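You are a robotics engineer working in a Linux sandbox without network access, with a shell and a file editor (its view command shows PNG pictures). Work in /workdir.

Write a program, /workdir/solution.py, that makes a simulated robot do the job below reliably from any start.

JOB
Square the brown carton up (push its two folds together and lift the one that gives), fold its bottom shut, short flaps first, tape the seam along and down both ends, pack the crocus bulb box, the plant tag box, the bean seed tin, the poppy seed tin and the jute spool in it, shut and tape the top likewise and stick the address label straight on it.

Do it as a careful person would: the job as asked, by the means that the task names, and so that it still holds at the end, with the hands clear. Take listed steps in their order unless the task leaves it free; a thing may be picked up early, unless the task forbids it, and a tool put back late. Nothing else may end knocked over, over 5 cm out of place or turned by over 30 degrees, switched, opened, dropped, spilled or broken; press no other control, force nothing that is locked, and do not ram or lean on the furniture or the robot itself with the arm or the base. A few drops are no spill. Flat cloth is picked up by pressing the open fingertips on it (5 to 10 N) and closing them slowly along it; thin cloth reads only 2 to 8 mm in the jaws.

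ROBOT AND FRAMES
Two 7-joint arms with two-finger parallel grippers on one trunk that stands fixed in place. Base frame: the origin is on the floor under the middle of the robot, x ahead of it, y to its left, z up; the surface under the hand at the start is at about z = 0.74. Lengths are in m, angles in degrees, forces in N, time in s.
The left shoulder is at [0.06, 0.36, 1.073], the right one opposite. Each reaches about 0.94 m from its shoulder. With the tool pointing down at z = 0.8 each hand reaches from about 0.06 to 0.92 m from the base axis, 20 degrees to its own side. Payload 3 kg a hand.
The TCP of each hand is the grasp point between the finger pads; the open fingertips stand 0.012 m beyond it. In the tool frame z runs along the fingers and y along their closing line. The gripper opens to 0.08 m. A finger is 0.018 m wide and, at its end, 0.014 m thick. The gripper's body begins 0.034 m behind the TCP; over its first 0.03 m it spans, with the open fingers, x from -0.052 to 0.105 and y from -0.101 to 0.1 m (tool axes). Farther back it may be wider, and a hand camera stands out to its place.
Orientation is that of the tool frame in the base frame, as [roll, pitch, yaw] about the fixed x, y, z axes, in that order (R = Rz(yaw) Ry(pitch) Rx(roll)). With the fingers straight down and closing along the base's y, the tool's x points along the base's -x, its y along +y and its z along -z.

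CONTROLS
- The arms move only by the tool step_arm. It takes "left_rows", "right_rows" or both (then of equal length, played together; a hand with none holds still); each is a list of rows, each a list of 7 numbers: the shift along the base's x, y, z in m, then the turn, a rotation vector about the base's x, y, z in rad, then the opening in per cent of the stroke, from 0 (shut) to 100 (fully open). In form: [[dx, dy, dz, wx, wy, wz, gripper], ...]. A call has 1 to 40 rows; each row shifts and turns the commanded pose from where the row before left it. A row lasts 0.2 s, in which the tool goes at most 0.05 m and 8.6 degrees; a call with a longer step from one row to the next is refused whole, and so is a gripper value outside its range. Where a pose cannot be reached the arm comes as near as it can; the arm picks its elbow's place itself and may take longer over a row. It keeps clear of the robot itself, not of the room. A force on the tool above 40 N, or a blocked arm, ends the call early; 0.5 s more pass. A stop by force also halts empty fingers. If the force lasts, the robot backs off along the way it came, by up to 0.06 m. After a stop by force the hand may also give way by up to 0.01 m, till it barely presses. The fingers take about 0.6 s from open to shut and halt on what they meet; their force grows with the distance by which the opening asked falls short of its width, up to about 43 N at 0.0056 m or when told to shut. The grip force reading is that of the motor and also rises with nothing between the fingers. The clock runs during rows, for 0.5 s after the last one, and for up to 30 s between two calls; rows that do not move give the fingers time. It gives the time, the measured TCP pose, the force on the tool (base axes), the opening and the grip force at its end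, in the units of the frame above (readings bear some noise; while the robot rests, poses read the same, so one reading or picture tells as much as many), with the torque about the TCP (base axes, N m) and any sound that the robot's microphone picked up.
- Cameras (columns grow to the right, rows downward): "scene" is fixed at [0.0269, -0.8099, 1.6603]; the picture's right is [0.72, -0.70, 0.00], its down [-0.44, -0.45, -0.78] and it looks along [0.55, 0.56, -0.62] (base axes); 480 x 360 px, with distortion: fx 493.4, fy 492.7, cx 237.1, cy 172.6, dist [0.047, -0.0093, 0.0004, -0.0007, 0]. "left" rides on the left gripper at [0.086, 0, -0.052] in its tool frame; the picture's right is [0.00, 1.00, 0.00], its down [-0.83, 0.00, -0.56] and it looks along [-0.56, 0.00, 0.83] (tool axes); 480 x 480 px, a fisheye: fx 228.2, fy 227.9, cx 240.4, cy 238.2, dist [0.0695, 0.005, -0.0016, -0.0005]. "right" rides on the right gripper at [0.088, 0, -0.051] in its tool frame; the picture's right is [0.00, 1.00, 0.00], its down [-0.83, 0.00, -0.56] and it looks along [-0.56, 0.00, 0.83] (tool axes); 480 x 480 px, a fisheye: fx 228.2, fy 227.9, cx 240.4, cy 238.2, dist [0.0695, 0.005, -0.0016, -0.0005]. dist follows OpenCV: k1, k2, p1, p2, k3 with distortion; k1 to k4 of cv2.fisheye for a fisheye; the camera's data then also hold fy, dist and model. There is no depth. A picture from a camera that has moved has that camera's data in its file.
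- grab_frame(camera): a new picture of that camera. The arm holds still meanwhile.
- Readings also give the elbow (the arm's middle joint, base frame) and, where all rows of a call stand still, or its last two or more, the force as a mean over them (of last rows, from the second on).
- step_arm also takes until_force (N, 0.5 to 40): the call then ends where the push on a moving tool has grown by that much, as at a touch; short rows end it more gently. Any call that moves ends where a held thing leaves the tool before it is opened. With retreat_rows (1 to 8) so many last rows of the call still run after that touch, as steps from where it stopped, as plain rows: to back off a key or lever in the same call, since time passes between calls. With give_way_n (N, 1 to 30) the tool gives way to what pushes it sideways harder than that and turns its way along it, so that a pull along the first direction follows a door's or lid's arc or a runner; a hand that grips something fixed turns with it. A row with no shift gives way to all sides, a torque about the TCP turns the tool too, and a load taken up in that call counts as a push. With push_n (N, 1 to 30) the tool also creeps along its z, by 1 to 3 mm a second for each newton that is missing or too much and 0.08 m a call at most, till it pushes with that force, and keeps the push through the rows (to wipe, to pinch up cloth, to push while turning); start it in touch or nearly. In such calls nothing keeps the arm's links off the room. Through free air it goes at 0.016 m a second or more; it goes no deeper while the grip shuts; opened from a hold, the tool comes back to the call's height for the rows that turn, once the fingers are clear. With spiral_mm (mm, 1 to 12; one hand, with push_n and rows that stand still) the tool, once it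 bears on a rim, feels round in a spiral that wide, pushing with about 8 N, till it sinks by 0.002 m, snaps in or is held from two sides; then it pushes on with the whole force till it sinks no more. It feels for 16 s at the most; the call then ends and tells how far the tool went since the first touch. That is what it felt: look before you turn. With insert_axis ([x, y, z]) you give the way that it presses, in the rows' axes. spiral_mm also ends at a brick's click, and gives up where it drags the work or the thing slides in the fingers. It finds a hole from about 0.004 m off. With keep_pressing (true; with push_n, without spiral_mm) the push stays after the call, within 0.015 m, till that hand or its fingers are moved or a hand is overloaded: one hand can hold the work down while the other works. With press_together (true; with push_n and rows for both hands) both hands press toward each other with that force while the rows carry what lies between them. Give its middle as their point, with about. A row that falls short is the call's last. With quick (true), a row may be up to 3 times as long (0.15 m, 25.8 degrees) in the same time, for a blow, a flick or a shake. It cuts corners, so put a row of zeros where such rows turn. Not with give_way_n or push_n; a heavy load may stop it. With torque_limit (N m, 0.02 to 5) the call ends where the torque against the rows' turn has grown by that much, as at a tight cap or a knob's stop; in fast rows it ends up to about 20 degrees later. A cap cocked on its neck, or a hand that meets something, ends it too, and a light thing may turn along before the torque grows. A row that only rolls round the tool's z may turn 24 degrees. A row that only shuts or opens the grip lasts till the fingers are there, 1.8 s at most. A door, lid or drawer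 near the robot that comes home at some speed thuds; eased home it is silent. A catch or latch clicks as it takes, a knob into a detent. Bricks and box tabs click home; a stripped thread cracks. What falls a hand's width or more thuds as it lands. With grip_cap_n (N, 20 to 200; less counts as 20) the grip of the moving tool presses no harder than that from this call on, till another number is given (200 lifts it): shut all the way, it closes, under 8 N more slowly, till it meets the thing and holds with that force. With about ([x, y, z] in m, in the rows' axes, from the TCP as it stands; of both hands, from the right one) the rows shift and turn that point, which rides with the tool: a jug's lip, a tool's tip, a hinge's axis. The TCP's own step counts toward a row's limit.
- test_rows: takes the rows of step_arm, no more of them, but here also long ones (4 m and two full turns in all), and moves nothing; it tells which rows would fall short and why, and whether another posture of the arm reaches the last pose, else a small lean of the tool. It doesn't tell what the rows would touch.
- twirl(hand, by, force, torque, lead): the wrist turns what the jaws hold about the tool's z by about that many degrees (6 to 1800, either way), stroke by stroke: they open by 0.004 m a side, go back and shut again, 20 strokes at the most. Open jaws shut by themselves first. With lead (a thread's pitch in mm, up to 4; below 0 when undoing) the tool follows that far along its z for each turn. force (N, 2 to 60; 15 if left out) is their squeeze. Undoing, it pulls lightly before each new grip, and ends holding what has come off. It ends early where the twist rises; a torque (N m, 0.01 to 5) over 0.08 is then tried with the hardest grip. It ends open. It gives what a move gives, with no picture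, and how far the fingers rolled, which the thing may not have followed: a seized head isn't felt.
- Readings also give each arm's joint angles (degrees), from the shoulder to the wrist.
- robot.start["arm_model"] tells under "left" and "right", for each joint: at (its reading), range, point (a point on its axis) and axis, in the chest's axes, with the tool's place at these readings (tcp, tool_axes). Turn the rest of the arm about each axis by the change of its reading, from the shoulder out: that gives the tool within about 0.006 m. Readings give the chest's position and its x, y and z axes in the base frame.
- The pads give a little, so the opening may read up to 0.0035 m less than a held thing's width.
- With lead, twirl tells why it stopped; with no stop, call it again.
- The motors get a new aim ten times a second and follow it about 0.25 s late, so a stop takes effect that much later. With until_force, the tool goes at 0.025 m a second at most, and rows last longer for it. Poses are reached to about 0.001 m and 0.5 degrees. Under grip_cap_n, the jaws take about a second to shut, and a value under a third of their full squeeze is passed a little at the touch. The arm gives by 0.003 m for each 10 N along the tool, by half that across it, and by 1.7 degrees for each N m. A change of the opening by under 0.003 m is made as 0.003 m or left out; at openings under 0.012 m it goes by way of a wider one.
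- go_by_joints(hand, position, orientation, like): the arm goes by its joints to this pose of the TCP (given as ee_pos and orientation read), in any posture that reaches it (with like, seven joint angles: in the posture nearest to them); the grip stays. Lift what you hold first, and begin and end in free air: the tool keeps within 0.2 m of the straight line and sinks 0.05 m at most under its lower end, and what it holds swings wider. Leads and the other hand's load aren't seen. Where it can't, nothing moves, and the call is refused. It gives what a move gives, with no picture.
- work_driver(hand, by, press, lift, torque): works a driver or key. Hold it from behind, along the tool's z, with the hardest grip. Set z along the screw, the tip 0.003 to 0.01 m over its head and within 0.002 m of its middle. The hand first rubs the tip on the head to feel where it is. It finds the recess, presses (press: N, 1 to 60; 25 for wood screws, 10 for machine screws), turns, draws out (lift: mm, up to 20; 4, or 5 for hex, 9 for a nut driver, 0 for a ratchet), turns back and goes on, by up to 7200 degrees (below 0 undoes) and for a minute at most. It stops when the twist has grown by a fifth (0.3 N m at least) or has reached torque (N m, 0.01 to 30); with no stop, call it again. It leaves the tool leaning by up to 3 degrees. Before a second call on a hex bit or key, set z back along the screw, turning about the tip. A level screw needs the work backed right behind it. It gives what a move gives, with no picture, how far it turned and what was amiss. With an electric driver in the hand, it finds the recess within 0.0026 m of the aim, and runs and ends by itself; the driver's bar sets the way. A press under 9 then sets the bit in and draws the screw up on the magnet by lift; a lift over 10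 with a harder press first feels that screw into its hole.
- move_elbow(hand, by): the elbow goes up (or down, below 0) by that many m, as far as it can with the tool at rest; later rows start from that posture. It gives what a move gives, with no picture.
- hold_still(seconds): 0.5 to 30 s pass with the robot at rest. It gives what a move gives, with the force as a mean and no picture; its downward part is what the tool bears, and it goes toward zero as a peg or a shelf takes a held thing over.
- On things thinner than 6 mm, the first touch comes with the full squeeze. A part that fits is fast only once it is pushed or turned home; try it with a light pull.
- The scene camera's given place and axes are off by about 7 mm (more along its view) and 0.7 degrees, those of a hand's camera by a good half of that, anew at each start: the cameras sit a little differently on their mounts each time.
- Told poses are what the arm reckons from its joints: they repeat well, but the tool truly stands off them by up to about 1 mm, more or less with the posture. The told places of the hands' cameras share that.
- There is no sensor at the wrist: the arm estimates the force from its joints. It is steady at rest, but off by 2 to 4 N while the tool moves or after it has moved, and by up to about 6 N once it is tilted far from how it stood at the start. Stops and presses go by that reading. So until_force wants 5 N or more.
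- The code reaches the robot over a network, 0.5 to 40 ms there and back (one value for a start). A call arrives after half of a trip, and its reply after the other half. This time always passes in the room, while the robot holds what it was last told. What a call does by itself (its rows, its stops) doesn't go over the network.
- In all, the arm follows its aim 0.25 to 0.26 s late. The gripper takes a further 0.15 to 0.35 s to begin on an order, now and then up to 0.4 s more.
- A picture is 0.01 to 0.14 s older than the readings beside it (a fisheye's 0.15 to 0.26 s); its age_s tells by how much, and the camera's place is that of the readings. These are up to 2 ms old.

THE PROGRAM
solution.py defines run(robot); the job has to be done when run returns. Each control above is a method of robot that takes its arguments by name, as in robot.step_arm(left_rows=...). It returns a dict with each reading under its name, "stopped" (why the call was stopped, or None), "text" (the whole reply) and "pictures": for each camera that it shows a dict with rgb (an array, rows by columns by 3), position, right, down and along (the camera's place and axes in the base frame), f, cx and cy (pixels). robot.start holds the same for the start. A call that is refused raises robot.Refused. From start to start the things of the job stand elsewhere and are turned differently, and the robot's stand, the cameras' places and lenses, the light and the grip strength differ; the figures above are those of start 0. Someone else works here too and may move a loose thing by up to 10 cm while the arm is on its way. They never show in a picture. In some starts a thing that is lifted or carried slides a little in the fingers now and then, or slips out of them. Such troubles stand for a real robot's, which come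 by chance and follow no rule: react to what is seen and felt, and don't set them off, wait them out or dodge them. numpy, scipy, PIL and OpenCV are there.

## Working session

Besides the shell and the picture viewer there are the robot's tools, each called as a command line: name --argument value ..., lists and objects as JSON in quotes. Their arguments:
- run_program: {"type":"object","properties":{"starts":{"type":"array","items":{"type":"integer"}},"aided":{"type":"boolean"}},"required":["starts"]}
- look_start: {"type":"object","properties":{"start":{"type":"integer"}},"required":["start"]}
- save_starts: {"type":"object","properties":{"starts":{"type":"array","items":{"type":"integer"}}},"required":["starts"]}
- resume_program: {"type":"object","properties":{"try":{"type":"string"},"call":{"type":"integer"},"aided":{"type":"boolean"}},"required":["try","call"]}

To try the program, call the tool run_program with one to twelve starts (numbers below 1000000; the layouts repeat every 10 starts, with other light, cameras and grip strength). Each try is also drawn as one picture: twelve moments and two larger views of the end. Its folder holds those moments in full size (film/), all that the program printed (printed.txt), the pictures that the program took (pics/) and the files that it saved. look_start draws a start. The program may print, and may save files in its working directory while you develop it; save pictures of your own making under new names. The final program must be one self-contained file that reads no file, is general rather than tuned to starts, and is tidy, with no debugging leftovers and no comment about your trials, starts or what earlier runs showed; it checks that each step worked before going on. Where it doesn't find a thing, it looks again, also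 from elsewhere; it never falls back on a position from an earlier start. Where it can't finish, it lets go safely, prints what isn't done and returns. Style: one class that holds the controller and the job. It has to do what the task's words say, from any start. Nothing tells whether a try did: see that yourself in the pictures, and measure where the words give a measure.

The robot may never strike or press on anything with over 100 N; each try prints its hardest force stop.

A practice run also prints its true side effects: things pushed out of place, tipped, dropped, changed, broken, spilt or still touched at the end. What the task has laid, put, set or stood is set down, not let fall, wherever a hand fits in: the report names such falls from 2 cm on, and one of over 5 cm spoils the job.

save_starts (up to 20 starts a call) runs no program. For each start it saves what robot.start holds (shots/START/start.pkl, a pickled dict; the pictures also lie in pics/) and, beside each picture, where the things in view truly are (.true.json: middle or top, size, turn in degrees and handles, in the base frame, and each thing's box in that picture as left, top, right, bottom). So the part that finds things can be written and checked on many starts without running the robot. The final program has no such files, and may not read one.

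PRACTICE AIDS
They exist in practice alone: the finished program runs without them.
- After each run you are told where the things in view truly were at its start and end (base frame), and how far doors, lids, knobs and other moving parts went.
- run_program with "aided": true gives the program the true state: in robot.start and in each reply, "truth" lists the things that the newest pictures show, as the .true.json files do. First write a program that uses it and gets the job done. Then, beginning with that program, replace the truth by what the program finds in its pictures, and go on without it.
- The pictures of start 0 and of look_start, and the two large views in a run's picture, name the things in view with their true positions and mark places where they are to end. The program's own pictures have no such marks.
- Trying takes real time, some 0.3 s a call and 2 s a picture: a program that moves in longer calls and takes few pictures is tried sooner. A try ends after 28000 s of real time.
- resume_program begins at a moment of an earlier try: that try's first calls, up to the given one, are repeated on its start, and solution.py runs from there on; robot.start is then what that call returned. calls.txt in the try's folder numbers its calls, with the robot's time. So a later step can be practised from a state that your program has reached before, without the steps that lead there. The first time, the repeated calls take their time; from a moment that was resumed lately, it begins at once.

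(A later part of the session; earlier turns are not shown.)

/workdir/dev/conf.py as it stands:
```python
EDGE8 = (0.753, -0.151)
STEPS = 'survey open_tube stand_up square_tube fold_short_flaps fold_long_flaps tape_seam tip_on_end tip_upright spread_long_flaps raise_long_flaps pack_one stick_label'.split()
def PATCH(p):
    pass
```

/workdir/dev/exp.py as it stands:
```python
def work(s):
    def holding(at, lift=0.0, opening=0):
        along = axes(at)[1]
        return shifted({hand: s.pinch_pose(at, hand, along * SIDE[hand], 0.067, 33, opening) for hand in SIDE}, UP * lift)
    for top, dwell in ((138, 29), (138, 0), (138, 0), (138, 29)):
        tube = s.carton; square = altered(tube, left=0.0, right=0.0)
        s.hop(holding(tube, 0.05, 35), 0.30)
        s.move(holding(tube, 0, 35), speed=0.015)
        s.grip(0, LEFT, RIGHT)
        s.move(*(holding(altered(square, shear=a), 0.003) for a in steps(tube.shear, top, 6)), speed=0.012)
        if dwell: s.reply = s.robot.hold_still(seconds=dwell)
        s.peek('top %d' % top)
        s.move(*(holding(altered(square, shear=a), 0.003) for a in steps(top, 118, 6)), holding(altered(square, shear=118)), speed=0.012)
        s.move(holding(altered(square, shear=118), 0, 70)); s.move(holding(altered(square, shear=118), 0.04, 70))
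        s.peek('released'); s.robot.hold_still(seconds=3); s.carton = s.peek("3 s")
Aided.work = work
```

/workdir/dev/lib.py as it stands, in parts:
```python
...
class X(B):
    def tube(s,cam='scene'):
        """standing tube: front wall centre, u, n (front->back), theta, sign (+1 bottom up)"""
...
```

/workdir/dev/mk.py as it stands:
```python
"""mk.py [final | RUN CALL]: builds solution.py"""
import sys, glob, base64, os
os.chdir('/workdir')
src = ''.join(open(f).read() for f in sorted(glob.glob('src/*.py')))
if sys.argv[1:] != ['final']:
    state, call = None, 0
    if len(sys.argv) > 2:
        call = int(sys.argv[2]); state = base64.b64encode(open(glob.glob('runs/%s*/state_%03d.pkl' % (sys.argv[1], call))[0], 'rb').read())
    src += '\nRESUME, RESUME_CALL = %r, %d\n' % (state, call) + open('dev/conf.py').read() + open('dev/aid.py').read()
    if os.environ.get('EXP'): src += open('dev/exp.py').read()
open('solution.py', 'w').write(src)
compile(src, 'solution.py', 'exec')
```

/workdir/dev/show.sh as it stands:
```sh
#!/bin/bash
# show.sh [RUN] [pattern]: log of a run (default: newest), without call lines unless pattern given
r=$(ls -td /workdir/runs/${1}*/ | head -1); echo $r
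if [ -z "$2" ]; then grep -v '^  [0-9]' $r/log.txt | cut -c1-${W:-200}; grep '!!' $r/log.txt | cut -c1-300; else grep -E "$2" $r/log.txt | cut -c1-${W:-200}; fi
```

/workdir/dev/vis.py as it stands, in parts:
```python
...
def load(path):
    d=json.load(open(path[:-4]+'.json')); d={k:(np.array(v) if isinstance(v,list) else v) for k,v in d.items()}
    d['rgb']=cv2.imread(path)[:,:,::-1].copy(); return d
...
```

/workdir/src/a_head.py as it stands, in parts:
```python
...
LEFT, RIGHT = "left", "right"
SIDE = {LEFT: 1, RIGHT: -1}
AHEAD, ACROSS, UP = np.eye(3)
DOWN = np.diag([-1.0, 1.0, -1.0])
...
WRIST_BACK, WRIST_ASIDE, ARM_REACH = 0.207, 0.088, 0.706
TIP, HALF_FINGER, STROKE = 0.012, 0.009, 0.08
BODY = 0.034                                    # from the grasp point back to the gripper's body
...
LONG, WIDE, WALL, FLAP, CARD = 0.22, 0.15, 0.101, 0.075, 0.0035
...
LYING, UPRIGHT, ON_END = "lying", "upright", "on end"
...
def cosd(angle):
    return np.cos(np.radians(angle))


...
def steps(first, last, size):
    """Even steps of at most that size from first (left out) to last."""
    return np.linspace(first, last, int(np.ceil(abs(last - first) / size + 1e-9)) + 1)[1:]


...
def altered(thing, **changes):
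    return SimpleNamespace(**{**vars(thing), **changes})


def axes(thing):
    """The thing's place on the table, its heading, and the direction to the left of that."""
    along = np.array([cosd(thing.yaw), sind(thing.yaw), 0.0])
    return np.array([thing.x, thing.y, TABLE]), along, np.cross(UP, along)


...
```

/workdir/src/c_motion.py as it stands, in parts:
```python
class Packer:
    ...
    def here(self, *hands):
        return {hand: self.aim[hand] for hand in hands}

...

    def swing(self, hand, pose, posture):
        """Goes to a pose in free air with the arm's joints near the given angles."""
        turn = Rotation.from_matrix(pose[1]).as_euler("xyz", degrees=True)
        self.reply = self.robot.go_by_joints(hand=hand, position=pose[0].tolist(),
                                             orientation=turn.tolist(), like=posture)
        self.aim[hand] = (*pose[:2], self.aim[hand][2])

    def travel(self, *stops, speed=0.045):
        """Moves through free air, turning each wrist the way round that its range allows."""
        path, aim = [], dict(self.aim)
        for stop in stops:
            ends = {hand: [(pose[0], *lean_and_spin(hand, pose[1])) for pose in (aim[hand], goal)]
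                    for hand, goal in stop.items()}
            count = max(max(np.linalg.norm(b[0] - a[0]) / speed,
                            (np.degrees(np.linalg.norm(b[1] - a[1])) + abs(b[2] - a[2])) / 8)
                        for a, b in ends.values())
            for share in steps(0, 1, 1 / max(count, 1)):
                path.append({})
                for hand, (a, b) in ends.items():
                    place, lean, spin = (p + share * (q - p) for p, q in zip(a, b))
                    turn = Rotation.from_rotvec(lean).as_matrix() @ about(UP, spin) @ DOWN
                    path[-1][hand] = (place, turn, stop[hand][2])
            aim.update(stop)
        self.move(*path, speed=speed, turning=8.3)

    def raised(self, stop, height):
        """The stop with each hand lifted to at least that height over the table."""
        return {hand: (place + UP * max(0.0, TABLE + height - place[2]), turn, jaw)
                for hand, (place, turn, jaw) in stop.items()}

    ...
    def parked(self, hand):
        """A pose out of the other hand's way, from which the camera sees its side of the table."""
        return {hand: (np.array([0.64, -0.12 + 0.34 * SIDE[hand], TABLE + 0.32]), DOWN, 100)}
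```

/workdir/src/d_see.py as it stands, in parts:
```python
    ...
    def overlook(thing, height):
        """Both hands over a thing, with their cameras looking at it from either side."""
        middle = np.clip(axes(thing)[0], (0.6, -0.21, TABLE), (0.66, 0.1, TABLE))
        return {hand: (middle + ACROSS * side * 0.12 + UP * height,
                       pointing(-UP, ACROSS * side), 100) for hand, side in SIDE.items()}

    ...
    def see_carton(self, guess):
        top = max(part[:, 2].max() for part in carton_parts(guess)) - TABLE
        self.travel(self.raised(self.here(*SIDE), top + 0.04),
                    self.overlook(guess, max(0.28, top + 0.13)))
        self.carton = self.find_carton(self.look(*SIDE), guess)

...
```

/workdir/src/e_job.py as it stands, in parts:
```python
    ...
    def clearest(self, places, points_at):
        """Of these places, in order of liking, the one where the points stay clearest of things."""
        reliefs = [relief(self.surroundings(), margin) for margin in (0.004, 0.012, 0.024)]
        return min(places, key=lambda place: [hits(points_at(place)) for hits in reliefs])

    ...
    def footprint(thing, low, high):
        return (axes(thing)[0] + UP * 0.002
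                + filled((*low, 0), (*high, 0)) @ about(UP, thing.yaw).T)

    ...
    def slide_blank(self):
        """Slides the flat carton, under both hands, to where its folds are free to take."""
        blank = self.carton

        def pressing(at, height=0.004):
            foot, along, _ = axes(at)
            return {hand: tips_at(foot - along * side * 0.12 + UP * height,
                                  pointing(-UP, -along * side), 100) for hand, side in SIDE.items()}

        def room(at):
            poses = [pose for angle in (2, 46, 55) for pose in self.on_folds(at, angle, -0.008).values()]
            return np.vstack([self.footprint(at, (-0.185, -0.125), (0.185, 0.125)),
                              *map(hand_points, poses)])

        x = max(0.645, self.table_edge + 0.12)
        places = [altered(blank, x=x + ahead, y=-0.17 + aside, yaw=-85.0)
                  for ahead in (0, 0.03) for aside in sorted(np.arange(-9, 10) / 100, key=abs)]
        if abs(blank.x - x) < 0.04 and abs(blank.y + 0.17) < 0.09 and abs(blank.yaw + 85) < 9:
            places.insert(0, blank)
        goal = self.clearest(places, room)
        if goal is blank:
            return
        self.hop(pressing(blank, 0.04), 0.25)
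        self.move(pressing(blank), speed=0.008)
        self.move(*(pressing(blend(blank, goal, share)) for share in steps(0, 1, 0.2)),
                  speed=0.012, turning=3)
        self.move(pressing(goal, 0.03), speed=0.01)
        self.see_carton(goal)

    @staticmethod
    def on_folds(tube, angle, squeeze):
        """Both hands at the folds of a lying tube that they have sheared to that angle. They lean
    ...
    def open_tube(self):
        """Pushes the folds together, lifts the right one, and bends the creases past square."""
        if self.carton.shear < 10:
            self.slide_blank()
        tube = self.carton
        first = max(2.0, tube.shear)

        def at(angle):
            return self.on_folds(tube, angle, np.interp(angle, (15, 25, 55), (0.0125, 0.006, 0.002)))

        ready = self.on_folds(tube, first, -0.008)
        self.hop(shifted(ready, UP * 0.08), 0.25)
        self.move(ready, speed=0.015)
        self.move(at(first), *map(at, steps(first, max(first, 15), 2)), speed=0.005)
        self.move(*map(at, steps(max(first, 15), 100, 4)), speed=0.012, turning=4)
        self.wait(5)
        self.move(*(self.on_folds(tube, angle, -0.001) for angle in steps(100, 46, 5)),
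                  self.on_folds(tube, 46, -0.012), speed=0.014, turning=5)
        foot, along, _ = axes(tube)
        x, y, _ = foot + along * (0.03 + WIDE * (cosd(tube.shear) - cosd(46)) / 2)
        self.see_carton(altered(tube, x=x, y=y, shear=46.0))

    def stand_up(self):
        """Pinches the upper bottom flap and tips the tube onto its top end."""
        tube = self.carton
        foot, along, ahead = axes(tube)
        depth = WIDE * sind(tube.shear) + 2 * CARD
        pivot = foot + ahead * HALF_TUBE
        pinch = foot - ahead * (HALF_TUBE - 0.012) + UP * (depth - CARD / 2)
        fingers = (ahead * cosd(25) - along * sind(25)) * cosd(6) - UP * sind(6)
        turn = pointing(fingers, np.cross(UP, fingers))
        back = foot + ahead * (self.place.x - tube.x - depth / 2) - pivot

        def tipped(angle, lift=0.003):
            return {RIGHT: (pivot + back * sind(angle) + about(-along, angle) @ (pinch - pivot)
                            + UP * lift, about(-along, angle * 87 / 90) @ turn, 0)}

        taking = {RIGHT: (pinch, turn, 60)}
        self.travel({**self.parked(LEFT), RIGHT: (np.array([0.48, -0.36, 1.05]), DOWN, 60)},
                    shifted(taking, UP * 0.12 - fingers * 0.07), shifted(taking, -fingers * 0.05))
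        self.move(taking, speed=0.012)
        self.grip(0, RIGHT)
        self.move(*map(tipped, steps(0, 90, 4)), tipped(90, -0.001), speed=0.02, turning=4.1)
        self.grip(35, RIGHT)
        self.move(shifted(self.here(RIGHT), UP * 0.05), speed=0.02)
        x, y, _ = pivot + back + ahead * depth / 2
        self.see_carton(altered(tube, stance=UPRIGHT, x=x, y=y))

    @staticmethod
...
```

run_program --starts '[6]' --aided true

```text
start 6: the program ran to its end; ended at 61 s after 30 calls; force stops 0; side effects: none; picture: runs/057_start6/film.png
truly, at the start (base frame, m): brown carton middle [0.626, -0.173, 0.742], turned -84.0 degrees; crocus bulb box middle [0.869, -0.008, 0.76], turned -49.0 degrees; brown carton inside top [0.582, -0.178, 0.818], turned -84.0 degrees; plant tag box middle [0.745, 0.189, 0.752], turned 18.0 degrees; bean seed tin middle [0.597, 0.163, 0.756], turned 68.0 degrees; poppy seed tin middle [0.841, 0.138, 0.754], turned 164.0 degrees; jute spool middle [0.836, -0.171, 0.76], turned 46.0 degrees; address label middle [0.922, -0.396, 0.815], turned -90.0 degrees; brown carton back bottom flap middle [0.554, -0.332, 0.751], turned to 0.0 degrees (shut 90.0, open 0.0); brown carton front bottom flap middle [0.538, -0.183, 0.742], turned to 0.0 degrees (shut 90.0, open 0.0); brown carton left bottom flap middle [0.538, -0.147, 0.748], turned to 0.0 degrees (shut 90.0, open 0.0); brown carton back wall middle [0.642, -0.322, 0.751], turned to 178.0 degrees (shut 90.0, open 0.0); brown carton left top flap middle [0.707, -0.129, 0.748], turned to 0.0 degrees (shut 90.0, open 0.0); brown carton left wall middle [0.622, -0.138, 0.748], turned to 2.0 degrees (shut 90.0, open 0.0); brown carton right wall middle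 [0.646, -0.357, 0.744], turned to 2.0 degrees (shut 90.0, open 0.0); brown carton front top flap middle [0.714, -0.163, 0.742], turned to 0.0 degrees (shut 90.0, open 0.0)
truly, at the end (base frame, m): brown carton middle [0.567, -0.294, 0.866], turned -81.0 degrees; crocus bulb box middle [0.869, -0.008, 0.76], turned -49.0 degrees; brown carton inside top [0.643, -0.283, 0.911], turned -81.0 degrees; plant tag box middle [0.745, 0.189, 0.752], turned 18.0 degrees; bean seed tin middle [0.597, 0.163, 0.756], turned 68.0 degrees; poppy seed tin middle [0.841, 0.138, 0.754], turned 164.0 degrees; jute spool middle [0.836, -0.171, 0.76], turned 46.0 degrees; address label middle [0.922, -0.396, 0.815], turned -90.0 degrees; brown carton front bottom flap middle [0.568, -0.294, 0.955], turned to 0.2 degrees (shut 90.0, open 0.0); brown carton left bottom flap middle [0.622, -0.212, 0.951], turned to 0.0 degrees (shut 90.0, open 0.0); brown carton back bottom flap middle [0.711, -0.351, 0.955], turned to -1.4 degrees (shut 90.0, open 0.0); brown carton right bottom flap middle [0.655, -0.433, 0.951], turned to -0.0 degrees (shut 90.0, open 0.0); brown carton left wall middle [0.622, -0.212, 0.866], turned to 58.5 degrees (shut 90.0, open 0.0); brown carton right wall middle [0.655, -0.433, 0.866], turned to 58.5 degrees (shut 90.0, open 0.0); brown carton back wall middle [0.71, -0.351, 0.866], turned to 121.5 degrees (shut 90.0, open 0.0); brown carton left top flap middle [0.622, -0.212, 0.782], turned to 0.0 degrees (shut 90.0, open 0.0)
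truly, parts that move: brown carton back bottom flap turns from 90 (shut) to 0 (open) degrees: 0 at the start, -4.7 to 0.1 on the way, -1.4 at the end; brown carton front bottom flap turns from 90 (shut) to 0 (open) degrees: 0 at the start, 0 to 0.2 on the way, 0.2 at the end; brown carton left bottom flap turns from 90 (shut) to 0 (open) degrees: 0 at the start, 0 to 0 on the way, 0 at the end; brown carton back wall turns from 90 (shut) to 0 (open) degrees: 178 at the start, 68.9 to 178 on the way, 121.5 at the end; brown carton left top flap turns from 90 (shut) to 0 (open) degrees: 0 at the start, 0 to 0 on the way, 0 at the end; brown carton left wall turns from 90 (shut) to 0 (open) degrees: 2 at the start, 2 to 111.1 on the way, 58.5 at the end; brown carton right wall turns from 90 (shut) to 0 (open) degrees: 2 at the start, 2 to 111.1 on the way, 58.5 at the end; brown carton front top flap turns from 90 (shut) to 0 (open) degrees: 0 at the start, 0 to 1.4 on the way, 1.4 at the end
```

```bash
cd /workdir; dev/show.sh
```

```text
/workdir/runs/057_start6/
STEP survey call 0
SURVEY x=0.6339 y=-0.2476 yaw=-83.8 shear=2.0 stance=lying taped=False right=0.0 far=-0.0 left=0.0 near=0.0 edge 0.515 
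  gun x=0.6875 y=-0.6262 yaw=-8.0 
  label x=0.9220 y=-0.3960 yaw=0.0
STEP open_tube call 8
SEE x=0.6445 y=-0.3182 yaw=-83.8 shear=58.4 stance=lying taped=False right=0.0 far=-0.0 left=0.1 near=0.0 res 0.0007  off 4.9 -18.1 -0.0
STEP stand_up call 17
SEE x=0.6386 y=-0.3225 yaw=-81.0 shear=58.5 stance=upright taped=False right=0.2 far=-0.0 left=-1.4 near=0.0 res 0.0015  off -1.4 -3.9 2.8
STEP square_tube call 26
EXC   File "solution.py", line 351, in hop
    self.travel(self.raised(self.here(*stop), height), self.raised(stop, height), stop,
    ~~~~~~~~~~~^^^^^^^^^^^^^^^^^^^^^^^^^^^^^^^^^^^^^^^^^^^^^^^^^^^^^^^^^^^^^^^^^^^^^^^^
                speed=speed)
                ^^^^^^^^^^^^
  File "solution.py", line 342, in travel
    self.move(*path, speed=speed, turning=8.3)
    ~~~~~~~~~^^^^^^^^^^^^^^^^^^^^^^^^^^^^^^^^^
  File "solution.py", line 309, in move
    raise RuntimeError(f"a move ended early ({stopped or 'out of reach'})")
RuntimeError: a move ended early (out of reach)

END 30
  27 guide:541 t60 l [658,-148,1101] F[-2,-1,-1] w36.6 j[34,55,16,31,-9,91,-44] | r [618,-352,1100] F[-1,1,1] w36.1 j[18,1,-20,113,8,67,-98] !! ['left hand out of reach, approached as far as the arm can: row 4 (row 4: the arm is stretched; short by 0.012 m and 1.0 degrees)']
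```

```bash
cd /workdir; python3 - <<'E'
p='src/e_job.py'; s=open(p).read()
s=s.replace('''        back = foot + ahead * (self.place.x - tube.x - depth / 2) - pivot
''','''        goal = self.clearest([altered(tube, stance=UPRIGHT, x=self.place.x, y=self.place.y - aside)
                              for aside in (0.02, 0.04, 0.06)],
                             lambda at: self.footprint(at, (-0.17, -0.08), (0.17, 0.08)))
        back = axes(goal)[0] - ahead * depth / 2 - pivot
''')
s=s.replace('''        x, y, _ = pivot + back + ahead * depth / 2
        self.see_carton(altered(tube, stance=UPRIGHT, x=x, y=y))
''','''        self.see_carton(goal)
''')
s=s.replace("along * (0.03 + WIDE * (cosd(tube.shear) - cosd(46)) / 2)","along * (0.036 + WIDE * (cosd(tube.shear) - cosd(56)) / 2)").replace("x=x, y=y, shear=46.0","x=x, y=y, shear=56.0")
s=s.replace('''steps(100, 46, 5)),
                  self.on_folds(tube, 46, -0.012)''','''steps(100, 50, 5)),
                  self.on_folds(tube, 50, -0.012)''')
open(p,'w').write(s)
E
python3 dev/mk.py 057 17
```

```text
(no output)
```

resume_program --try "057_start6" --call 17 --aided true

```text
start 6: the program ran to its end; ended at 124 s after 32 calls; force stops 0; side effects: seed carton left bottom is still touched; seed carton right bottom is still touched; picture: runs/058_start6/film.png
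truly, at the start (base frame, m): brown carton middle [0.626, -0.173, 0.742], turned -84.0 degrees; crocus bulb box middle [0.869, -0.008, 0.76], turned -49.0 degrees; brown carton inside top [0.582, -0.178, 0.818], turned -84.0 degrees; plant tag box middle [0.745, 0.189, 0.752], turned 18.0 degrees; bean seed tin middle [0.597, 0.163, 0.756], turned 68.0 degrees; poppy seed tin middle [0.841, 0.138, 0.754], turned 164.0 degrees; jute spool middle [0.836, -0.171, 0.76], turned 46.0 degrees; address label middle [0.922, -0.396, 0.815], turned -90.0 degrees; brown carton back bottom flap middle [0.554, -0.332, 0.751], turned to 0.0 degrees (shut 90.0, open 0.0); brown carton front bottom flap middle [0.538, -0.183, 0.742], turned to 0.0 degrees (shut 90.0, open 0.0); brown carton left bottom flap middle [0.538, -0.147, 0.748], turned to 0.0 degrees (shut 90.0, open 0.0); brown carton back wall middle [0.642, -0.322, 0.751], turned to 178.0 degrees (shut 90.0, open 0.0); brown carton left top flap middle [0.707, -0.129, 0.748], turned to 0.0 degrees (shut 90.0, open 0.0); brown carton left wall middle [0.622, -0.138, 0.748], turned to 2.0 degrees (shut 90.0, open 0.0); brown carton right wall middle [0.646, -0.357, 0.744], turned to 2.0 degrees (shut 90.0, open 0.0); brown carton front top flap middle [0.714, -0.163, 0.742], turned to 0.0 degrees (shut 90.0, open 0.0)
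truly, at the end (base frame, m): brown carton middle [0.592, -0.201, 0.866], turned -38.0 degrees; crocus bulb box middle [0.869, -0.008, 0.76], turned -49.0 degrees; brown carton inside top [0.639, -0.14, 0.911], turned -38.0 degrees; plant tag box middle [0.745, 0.189, 0.752], turned 18.0 degrees; bean seed tin middle [0.597, 0.163, 0.756], turned 68.0 degrees; poppy seed tin middle [0.841, 0.138, 0.754], turned 164.0 degrees; jute spool middle [0.836, -0.171, 0.76], turned 46.0 degrees; address label middle [0.922, -0.396, 0.815], turned -90.0 degrees; brown carton right bottom flap middle [0.713, -0.197, 0.946], turned to 31.0 degrees (shut 90.0, open 0.0); brown carton left bottom flap middle [0.565, -0.083, 0.947], turned to 27.5 degrees (shut 90.0, open 0.0); brown carton right wall middle [0.728, -0.209, 0.866], turned to 89.3 degrees (shut 90.0, open 0.0); brown carton left wall middle [0.551, -0.073, 0.866], turned to 89.3 degrees (shut 90.0, open 0.0); brown carton front bottom flap middle [0.579, -0.218, 0.949], turned to -34.1 degrees (shut 90.0, open 0.0); brown carton back bottom flap middle [0.7, -0.064, 0.949], turned to -34.1 degrees (shut 90.0, open 0.0); brown carton back wall middle [0.687, -0.081, 0.866], turned to 90.7 degrees (shut 90.0, open 0.0); brown carton right top flap middle [0.728, -0.209, 0.782], turned to 0.2 degrees (shut 90.0, open 0.0)
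truly, parts that move: brown carton back bottom flap turns from 90 (shut) to 0 (open) degrees: 0 at the start, -62.1 to 0.4 on the way, -34.1 at the end; brown carton front bottom flap turns from 90 (shut) to 0 (open) degrees: 0 at the start, -61.7 to 0.7 on the way, -34.1 at the end; brown carton left bottom flap turns from 90 (shut) to 0 (open) degrees: 0 at the start, 0 to 27.5 on the way, 27.5 at the end; brown carton back wall turns from 90 (shut) to 0 (open) degrees: 178 at the start, 46.8 to 178 on the way, 90.7 at the end; brown carton left top flap turns from 90 (shut) to 0 (open) degrees: 0 at the start, 0 to 0 on the way, 0 at the end; brown carton left wall turns from 90 (shut) to 0 (open) degrees: 2 at the start, 2 to 133.2 on the way, 89.3 at the end; brown carton right wall turns from 90 (shut) to 0 (open) degrees: 2 at the start, 2 to 133.2 on the way, 89.3 at the end; brown carton front top flap turns from 90 (shut) to 0 (open) degrees: 0 at the start, 0 to 0 on the way, 0 at the end
```

```bash
cd /workdir; dev/show.sh
```

```text
/workdir/runs/058_start6/
STEP stand_up call 17
SEE x=0.6390 y=-0.1636 yaw=-81.2 shear=58.4 stance=upright taped=False right=0.2 far=-0.0 left=-1.4 near=0.0 res 0.0015  off -1.0 -3.6 2.5
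STEP square_tube call 26
SEE x=0.6393 y=-0.1405 yaw=-37.7 shear=89.3 stance=upright taped=False right=-34.2 far=-0.0 left=-34.1 near=0.0 res 0.0020  off -0.7 -0.5 0.3
STEP fold_short_flaps call 43
EXC   File "solution.py", line 1062, in g
    try: return f(s, *a, **k)
                ~^^^^^^^^^^^^
  File "solution.py", line 595, in fold_short_flaps
    self.move(*map(at, [first, *steps(first, 140, 8)]), speed=0.01)
    ~~~~~~~~~^^^^^^^^^^^^^^^^^^^^^^^^^^^^^^^^^^^^^^^^^^^^^^^^^^^^^^
  File "solution.py", line 309, in move
    raise RuntimeError(f"a move ended early ({stopped or 'out of reach'})")
RuntimeError: a move ended early (out of reach)

END 49
  46 fold_short_flaps:595 t124 l [564,-84,981] F[-4,1,4] w0.0 j[26,25,17,101,-10,51,9] | r [711,-197,979] F[4,-1,4] w0.0 j[-154,-30,164,91,14,65,-136] !! ['left hand out of reach, approached as far as the arm can: row 6 (row 6: the arm would meet the other arm; short by 0.005 m and 1.0 degrees)']
```

```bash
cd /workdir; dev/show.sh 058 '^  [0-9]' | tail -22; cat dev/kin.py; python3 -c "
import pickle
s=pickle.load(open('shots/6/start.pkl','rb')); import pprint; pprint.pprint(s['arm_model']['right'],width=200)"
```

```text
  21 stand_up:518 t50 r [707,-154,980] F[0,2,3] w3.2 j[36,32,-29,92,44,68,71] 
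  22 stand_up:519 t52 r [707,-154,980] F[0,2,0] w28.3 j[36,32,-29,92,44,68,71] 
  23 stand_up:520 t53 r [706,-154,1028] F[1,3,0] w28.3 j[35,29,-30,90,41,73,75] 
  24 see_carton:382 t59 l [640,-42,1119] F[0,1,1] w80.0 j[19,31,22,70,-11,81,-50] | r [640,-281,1121] F[0,3,0] w80.0 j[26,5,-19,105,1,70,-83] 
  27 guide:543 t61 l [698,-101,1022] F[0,2,2] w36.6 j[17,44,24,68,-2,59,-46] | r [583,-229,1021] F[0,1,0] w36.1 j[26,2,-16,124,22,56,-102] 
  28 guide:544 t62 l [698,-115,979] F[-1,2,1] w36.6 j[19,48,23,68,-3,56,-46] | r [581,-215,979] F[0,1,0] w36.1 j[26,6,-15,126,25,50,-104] 
  29 guide:545 t64 l [698,-115,978] F[0,2,1] w3.2 j[19,48,23,68,-4,55,-46] | r [581,-215,979] F[-1,1,0] w3.2 j[26,6,-15,126,25,50,-104] 
  30 guide:550 t65 l [698,-115,978] F[1,1,1] w3.2 j[19,47,23,69,-4,54,-46] | r [581,-215,979] F[-1,2,1] w3.2 j[26,6,-15,127,25,50,-104] 
  31 guide:550 t69 l [674,-26,981] F[0,-1,-1] w3.2 j[20,38,17,78,-11,65,-43] | r [604,-304,981] F[-2,2,0] w3.2 j[29,7,-24,125,5,49,-96] 
  32 guide:553 t94  
  33 guide:550 t97 l [703,-75,981] F[2,0,1] w3.2 j[26,52,16,54,-13,76,-42] | r [576,-256,982] F[-1,0,0] w3.2 j[32,3,-21,129,2,48,-89] 
  34 guide:550 t100 l [625,-32,981] F[0,2,0] w3.2 j[26,29,11,91,-6,60,0] | r [656,-251,981] F[-2,-1,1] w3.2 j[26,16,-17,112,6,52,-135] 
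  35 guide:550 t104 l [658,11,946] F[-3,-2,5] w3.2 j[-2,53,27,73,36,84,-30] | r [623,-295,947] F[2,4,3] w3.2 j[-82,63,76,144,-12,-6,-159] 
  36 guide:553 t110  
  37 guide:550 t112 l [647,-4,968] F[-1,1,2] w3.2 j[8,38,21,84,22,70,-22] | r [634,-279,969] F[-1,2,3] w3.2 j[-71,29,76,136,-5,14,-141] 
  38 guide:555 t113 l [647,-4,968] F[-1,2,2] w3.2 j[8,38,21,84,22,70,-22] | r [634,-279,969] F[-1,2,3] w3.2 j[-71,29,76,136,-5,14,-141] 
  39 guide:556 t114 l [646,-5,967] F[-1,1,2] w32.2 j[8,38,21,84,22,69,-22] | r [634,-279,968] F[-1,1,1] w32.2 j[-71,30,75,136,-5,15,-141] 
  40 guide:557 t115 l [662,16,1005] F[-1,-1,-1] w32.2 j[6,37,20,80,21,75,-21] | r [619,-299,1005] F[1,3,1] w32.2 j[-86,28,89,138,-2,20,-143] 
  41 see_carton:382 t118 l [641,-22,1117] F[0,1,2] w80.0 j[18,28,22,75,-10,79,-51] | r [640,-261,1117] F[0,2,0] w79.8 j[-100,-20,102,104,20,73,-94] 
  44 fold_short_flaps:593 t120 l [528,-56,1076] F[-1,-2,1] w0.0 j[25,14,19,100,-5,66,6] | r [750,-228,1077] F[-1,3,1] w0.0 j[-133,-39,128,77,30,79,-146] 
  45 fold_short_flaps:594 t122 l [528,-57,981] F[-2,-2,0] w0.0 j[25,20,18,107,-7,54,8] | r [750,-227,982] F[0,2,0] w0.0 j[-133,-43,131,85,34,68,-149] 
  46 fold_short_flaps:595 t124 l [564,-84,981] F[-4,1,4] w0.0 j[26,25,17,101,-10,51,9] | r [711,-197,979] F[4,-1,4] w0.0 j[-154,-30,164,91,14,65,-136] !! ['left hand out of reach, approached as far as
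import numpy as np, pickle
from scipy.spatial.transform import Rotation as Rot
S=pickle.load(open('/workdir/shots/0/start.pkl','rb'))
def rod(a,t):
    K=np.array([[0,-a[2],a[1]],[a[2],0,-a[0]],[-a[1],a[0],0]]); return np.eye(3)+np.sin(t)*K+(1-np.cos(t))*K@K
class Arm:
    def __init__(s,h,S=S):
        m=S['arm_model'][h]; c=np.array(S['chest position'])
        s.at=np.radians(m['at']); s.rng=np.radians(m['range']); s.pt=np.array(m['point'])+c
        s.ax=np.array(m['axis']); s.ax/=np.linalg.norm(s.ax,axis=1)[:,None]
        s.tcp=np.array(m['tcp'])+c; s.R=Rot.from_matrix(np.array(m['tool_axes']).T).as_matrix()
    def fk(s,q):
        R=np.eye(3); t=np.zeros(3); P=[];Ax=[]
        for i in range(7):
            P.append(R@s.pt[i]+t); Ax.append(R@s.ax[i])
            Q=rod(s.ax[i],q[i]-s.at[i]); t=t+R@(s.pt[i]-Q@s.pt[i]); R=R@Q
        return R@s.tcp+t,R@s.R,np.array(P),np.array(Ax)
    def ik(s,p,R,q,pull=0.05,it=60,pref=None):
        q=np.array(q,float); mid=s.rng.mean(1) if pref is None else pref; half=(s.rng[:,1]-s.rng[:,0])/2
        for k in range(it):
            t,Q,P,Ax=s.fk(q); e=np.r_[p-t,0.3*Rot.from_matrix(R@Q.T).as_rotvec()]
            J=np.vstack([np.cross(Ax,t-P).T,0.3*Ax.T])
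            Ji=J.T@np.linalg.inv(J@J.T+1e-4*np.eye(6))
            g=-((q-s.rng.mean(1))/half)**5/half
            dq=Ji@e+(pull if k<it*0.7 else 0)*(np.eye(7)-np.linalg.pinv(J)@J)@g
            dq*=min(1,0.2/(np.abs(dq).max()+1e-12)); q=np.clip(q+dq,s.rng[:,0],s.rng[:,1])
            if pull==0 and np.linalg.norm(e)<1e-5: break
        return q,np.linalg.norm(e)
    def sols(s,p,R,n=30,seed=0):
        rg=np.random.default_rng(seed); out=[]
        for _ in range(n):
            q,e=s.ik(p,R,s.at+rg.normal(size=7)*[.5,.3,.5,.3,1.5,.7,1.5],pull=1.0,it=100)
            if e<1e-3:
                m=np.degrees(np.minimum(q-s.rng[:,0],s.rng[:,1]-q).min())
                if not any(np.abs(np.degrees(q)-o[1]).max()<35 for o in out): out.append((round(m),np.round(np.degrees(q)).astype(int),np.round(s.fk(q)[2][3],2)))
        return sorted(out,key=lambda x:-x[0])
if __name__=='__main__':
    a=Arm('right')
    print(a.fk(np.radians([21, 7, -2, 123, 72, 56, -119]))[:2])
    print(a.fk(np.radians([-6, 40, -2, 113, 2, 27, -105]))[:2])
    import sys; sys.path.insert(0,'/workdir/dev')
    from base import frame,A,cosd,sind
    for y,z,phi in [(-0.25,1.05,100),(-0.1,1.1,80),(0.15,1.0,35),(0.1,0.95,55)]:
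        R=frame([1,0,0],x=[0,cosd(phi),sind(phi)])
        print(y,z,phi)
        for o in a.sols(A(0.65,y,z),R): print('   ',o)
{'at': [7.07, -23.08, 5.07, 142.61, 2.29, 60.45, 10.66],
 'axis': [[0.0, 0.0, 1.0], [-0.1231, 0.9924, 0.0], [-0.3891, -0.0483, 0.9199], [-0.2034, 0.9785, -0.0347], [0.8547, 0.1601, -0.4938], [-0.1841, 0.9829, 0.0001], [-0.0007, 0.0, -1.0]],
 'point': [[0.06, -0.36, 0.0], [0.06, -0.36, 0.0], [-0.063, -0.3753, 0.2907], [0.0112, -0.3587, 0.3229], [0.3788, -0.2865, 0.205], [0.3788, -0.2865, 0.205], [0.4652, -0.2703, 0.0979]],
 'range': [[-164.0, 164.0], [-99.0, 99.0], [-164.0, 164.0], [6.0, 174.0], [-164.0, 164.0], [-33.0, 179.0], [-209.0, 119.0]],
 'slides': [False, False, False, False, False, False, False],
 'tcp': [0.4651, -0.2703, -0.0021],
 'tool_axes': [[-1.0, 0.0008, 0.0007], [0.0008, 1.0, 0.0], [-0.0007, 0.0, -1.0]]}
```

View /workdir/runs/058_start6/film.png

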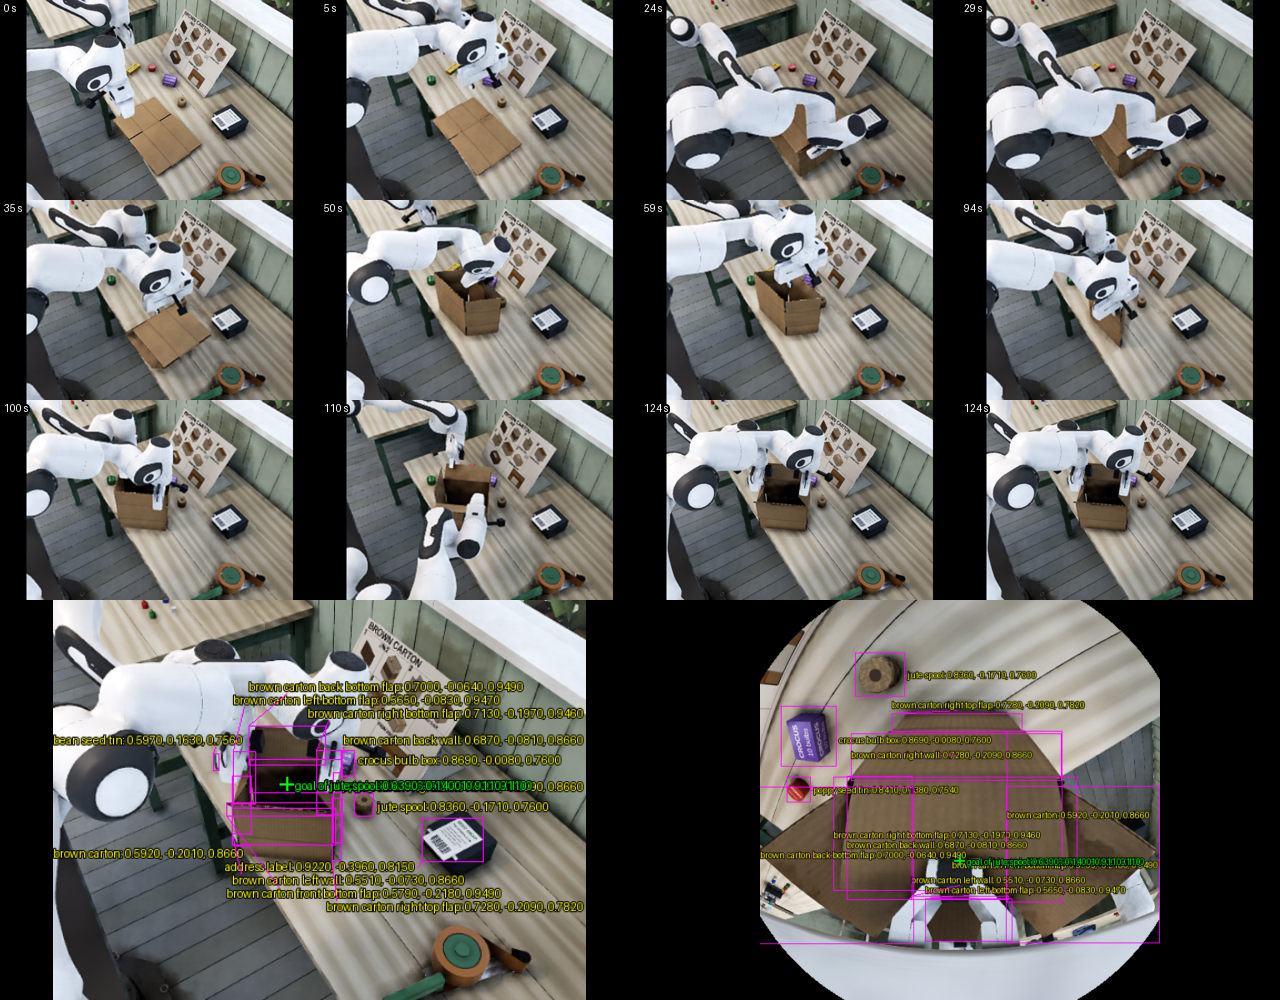

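```bash
cd /workdir; python3 - <<'E'
p='src/c_motion.py'; s=open(p).read()
a=s.index('    def swing('); b=s.index('    def travel(')
s=s[:a]+'''    def unwind(self, hand):
        """Brings an arm whose elbow has swung far out back to its plain posture."""
        joints = self.reply[hand + "_joint angles"]
        if abs(joints[2]) < 50 and abs(joints[4]) < 80:
            return
        self.travel(self.raised(self.here(hand), 0.35))
        place = self.parked(hand)[hand][0] + UP * 0.05
        self.reply = self.robot.go_by_joints(hand=hand, position=place.tolist(),
                                             orientation=[180, 0, 180], like=PLAIN_POSTURE[hand])
        self.aim[hand] = (place, DOWN, self.aim[hand][2])

'''+s[b:]
open(p,'w').write(s)
p='src/a_head.py'; s=open(p).read()
s=s.replace('TIP, HALF_FINGER','PLAIN_POSTURE = {LEFT: [10, 10, 4, 105, 0, 70, 14], RIGHT: [-12, 10, 2, 105, 0, 70, -10]}\nTIP, HALF_FINGER',1)
open(p,'w').write(s)
p='src/d_see.py'; s=open(p).read()
s=s.replace('''        self.travel(self.raised(self.here(*SIDE), top + 0.04),
                    self.overlook(guess, max(0.28, top + 0.13)))
''','''        self.travel(self.raised(self.here(*SIDE), top + 0.04))
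        for hand in SIDE:
            self.unwind(hand)
        self.travel(self.overlook(guess, max(0.28, top + 0.13)))
''')
open(p,'w').write(s)
p='dev/aid.py'; s=open(p).read()
s=s.replace("'swing'","'unwind'")
open(p,'w').write(s)
E
python3 dev/mk.py 058 26
```

```text
(no output)
```

resume_program --try "058_start6" --call 26 --aided true

```text
start 6: the program ran to its end; ended at 292 s after 93 calls; force stops 0; side effects: none; picture: runs/059_start6/film.png
truly, at the start (base frame, m): brown carton middle [0.626, -0.173, 0.742], turned -84.0 degrees; crocus bulb box middle [0.869, -0.008, 0.76], turned -49.0 degrees; brown carton inside top [0.582, -0.178, 0.818], turned -84.0 degrees; plant tag box middle [0.745, 0.189, 0.752], turned 18.0 degrees; bean seed tin middle [0.597, 0.163, 0.756], turned 68.0 degrees; poppy seed tin middle [0.841, 0.138, 0.754], turned 164.0 degrees; jute spool middle [0.836, -0.171, 0.76], turned 46.0 degrees; address label middle [0.922, -0.396, 0.815], turned -90.0 degrees; brown carton back bottom flap middle [0.554, -0.332, 0.751], turned to 0.0 degrees (shut 90.0, open 0.0); brown carton front bottom flap middle [0.538, -0.183, 0.742], turned to 0.0 degrees (shut 90.0, open 0.0); brown carton left bottom flap middle [0.538, -0.147, 0.748], turned to 0.0 degrees (shut 90.0, open 0.0); brown carton back wall middle [0.642, -0.322, 0.751], turned to 178.0 degrees (shut 90.0, open 0.0); brown carton left top flap middle [0.707, -0.129, 0.748], turned to 0.0 degrees (shut 90.0, open 0.0); brown carton left wall middle [0.622, -0.138, 0.748], turned to 2.0 degrees (shut 90.0, open 0.0); brown carton right wall middle [0.646, -0.357, 0.744], turned to 2.0 degrees (shut 90.0, open 0.0); brown carton front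 top flap middle [0.714, -0.163, 0.742], turned to 0.0 degrees (shut 90.0, open 0.0)
truly, at the end (base frame, m): crocus bulb box middle [0.869, -0.008, 0.76], turned -49.0 degrees; brown carton inside top [0.64, -0.144, 0.911], turned -15.0 degrees; plant tag box middle [0.745, 0.189, 0.752], turned 18.0 degrees; bean seed tin middle [0.597, 0.163, 0.756], turned 68.0 degrees; poppy seed tin middle [0.841, 0.138, 0.754], turned 164.0 degrees; jute spool middle [0.836, -0.171, 0.76], turned 46.0 degrees; address label middle [0.922, -0.396, 0.815], turned -90.0 degrees; green tape gun middle [0.658, -0.652, 0.769], turned 44.0 degrees; brown carton back wall middle [0.665, -0.07, 0.866], turned to 91.8 degrees (shut 90.0, open 0.0); brown carton back bottom flap middle [0.655, -0.107, 0.917], turned to 90.3 degrees (shut 90.0, open 0.0); label feeder middle [0.948, -0.396, 0.777], turned -90.0 degrees; brown carton left bottom flap middle [0.571, -0.126, 0.912], turned to 92.5 degrees (shut 90.0, open 0.0); brown carton left wall middle [0.535, -0.115, 0.866], turned to 88.2 degrees (shut 90.0, open 0.0); brown carton back top flap middle [0.664, -0.071, 0.778], turned to 1.0 degrees (shut 90.0, open 0.0); brown carton right bottom flap middle [0.714, -0.162, 0.913], turned to 90.0 degrees (shut 90.0, open 0.0); brown carton front bottom flap middle [0.63, -0.181, 0.917], turned to 89.9 degrees (shut 90.0, open 0.0)
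truly, parts that move: brown carton back bottom flap turns from 90 (shut) to 0 (open) degrees: 0 at the start, -61.9 to 90.3 on the way, 90.3 at the end; brown carton front bottom flap turns from 90 (shut) to 0 (open) degrees: 0 at the start, -61.8 to 90.3 on the way, 89.9 at the end; brown carton left bottom flap turns from 90 (shut) to 0 (open) degrees: 0 at the start, 0 to 152.5 on the way, 92.5 at the end; brown carton back wall turns from 90 (shut) to 0 (open) degrees: 178 at the start, 46.7 to 178 on the way, 91.8 at the end; brown carton left top flap turns from 90 (shut) to 0 (open) degrees: 0 at the start, 0 to 0 on the way, 0 at the end; brown carton left wall turns from 90 (shut) to 0 (open) degrees: 2 at the start, 2 to 133.3 on the way, 88.2 at the end; brown carton right wall turns from 90 (shut) to 0 (open) degrees: 2 at the start, 2 to 133.3 on the way, 88.2 at the end; brown carton front top flap turns from 90 (shut) to 0 (open) degrees: 0 at the start, 0 to 0.9 on the way, 0.7 at the end
the tape was not heard to part
```

```bash
cd /workdir; dev/show.sh
```

```text
/workdir/runs/059_start6/
STEP square_tube call 26
SEE x=0.6390 y=-0.1405 yaw=-37.9 shear=89.5 stance=upright taped=False right=-34.2 far=-0.0 left=-34.1 near=0.0 res 0.0020  off -1.0 -0.5 0.1
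STEP fold_short_flaps call 46
PEEK 140 x=0.6403 y=-0.1409 yaw=-37.4 shear=88.7 TFalse right=-34.2 far=131.0 left=-43.0 near=133.7 res 0.0016 tilt 90 [[2.3, -1.4, 4.2], [-8.3, 5.9, 6.8]]
PEEK 150 x=0.6409 y=-0.1410 yaw=-37.3 shear=88.5 TFalse right=-34.2 far=138.1 left=-44.3 near=144.3 res 0.0012 tilt 90 [[3.5, -2.6, 4.7], [-7.5, 4.6, 9.2]]
PEEK 158 x=0.6409 y=-0.1410 yaw=-37.3 shear=88.4 TFalse right=-34.2 far=144.5 left=-46.9 near=151.7 res 0.0014 tilt 90 [[4.1, -3.5, 5.2], [-6.7, 5.5, 10.3]]
SEE x=0.6389 y=-0.1403 yaw=-37.0 shear=88.2 stance=upright taped=False right=-34.2 far=87.8 left=-34.2 near=92.7 res 0.0020  off -0.1 0.2 0.8
STEP raise_long_flaps call 62
SEE x=0.6380 y=-0.1413 yaw=-15.5 shear=88.1 stance=upright taped=False right=-0.8 far=87.6 left=-2.4 near=92.6 res 0.0015  off -2.0 -1.3 0.5
STEP fold_long_flaps call 76
PEEK 30 x=0.6385 y=-0.1425 yaw=-15.9 shear=88.0 TFalse right=30.3 far=87.7 left=28.9 near=92.6 res 0.0022 tilt 90 [[-0.4, 3.3, 1.6], [-1.6, -2.3, 1.8]]
PEEK 90 x=0.6389 y=-0.1420 yaw=-16.1 shear=88.0 TFalse right=90.3 far=90.2 left=89.9 near=92.6 res 0.0012 tilt 90 [[0.1, 2.9, 6.6], [0.1, 0.0, 9.3]]
SEE x=0.6381 y=-0.1420 yaw=-16.2 shear=88.3 stance=upright taped=False right=53.1 far=88.4 left=53.1 near=92.6 res 0.0015  off 0.2 -0.7 -0.8
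STEP tape_seam call 87
PEEK held x=0.6382 y=-0.1416 yaw=-16.2 shear=88.2 TFalse right=88.7 far=89.7 left=89.4 near=92.6 res 0.0016 tilt 90 [[-0.9, 0.9, 9.5], [0.0, 1.9, 1.3]]
   STALE green tape gun
SEE gun x=0.6875 y=-0.6262 yaw=-8.0 was x=0.6875 y=-0.6262 yaw=-8.0
PRINT the tape was not heard to part
EXC   File "solution.py", line 645, in return_gun
    self.travel(shifted(laying, UP * 0.27), shifted(laying, UP * 0.03), speed=0.03)
    ~~~~~~~~~~~^^^^^^^^^^^^^^^^^^^^^^^^^^^^^^^^^^^^^^^^^^^^^^^^^^^^^^^^^^^^^^^^^^^^
  File "solution.py", line 347, in travel
    self.move(*path, speed=speed, turning=8.3)
    ~~~~~~~~~^^^^^^^^^^^^^^^^^^^^^^^^^^^^^^^^^
  File "solution.py", line 310, in move
    raise RuntimeError(f"a move ended early ({stopped or 'out of reach'})")
RuntimeError: a move ended early (stopped in row 28 (right hand): the held thing left the tool; the commanded pose is now the measured one)

END 119
  100 tape_seam:681 t241 r [816,-196,1044] F[5,2,-3] w22.1 j[-1,41,0,85,99,78,62] !! ['heard: rip']
  101 tape_seam:682 t248 r [715,-167,1113] F[1,4,-4] w22.1 j[0,19,2,110,101,76,30] !! ['heard: rip, rip']
  102 tape_seam:685 t251 r [644,-145,1113] F[1,2,-1] w22.1 j[1,8,3,124,104,75,26] !! ['heard: rip']
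  107 tape_seam:689 t266 r [412,-78,1070] F[-1,3,2] w21.9 j[12,-21,10,163,122,71,-17] !! ['heard: rip, rip, rip, rip']
  116 return_gun:645 t292 r [688,-626,900] F[1,2,0] w0.0 j[-14,35,-10,95,8,51,-19] !! ['heard: snap, thud', 'stopped in row 28 (right hand): the held thing left the tool; the commanded pose is now the measured one']
```

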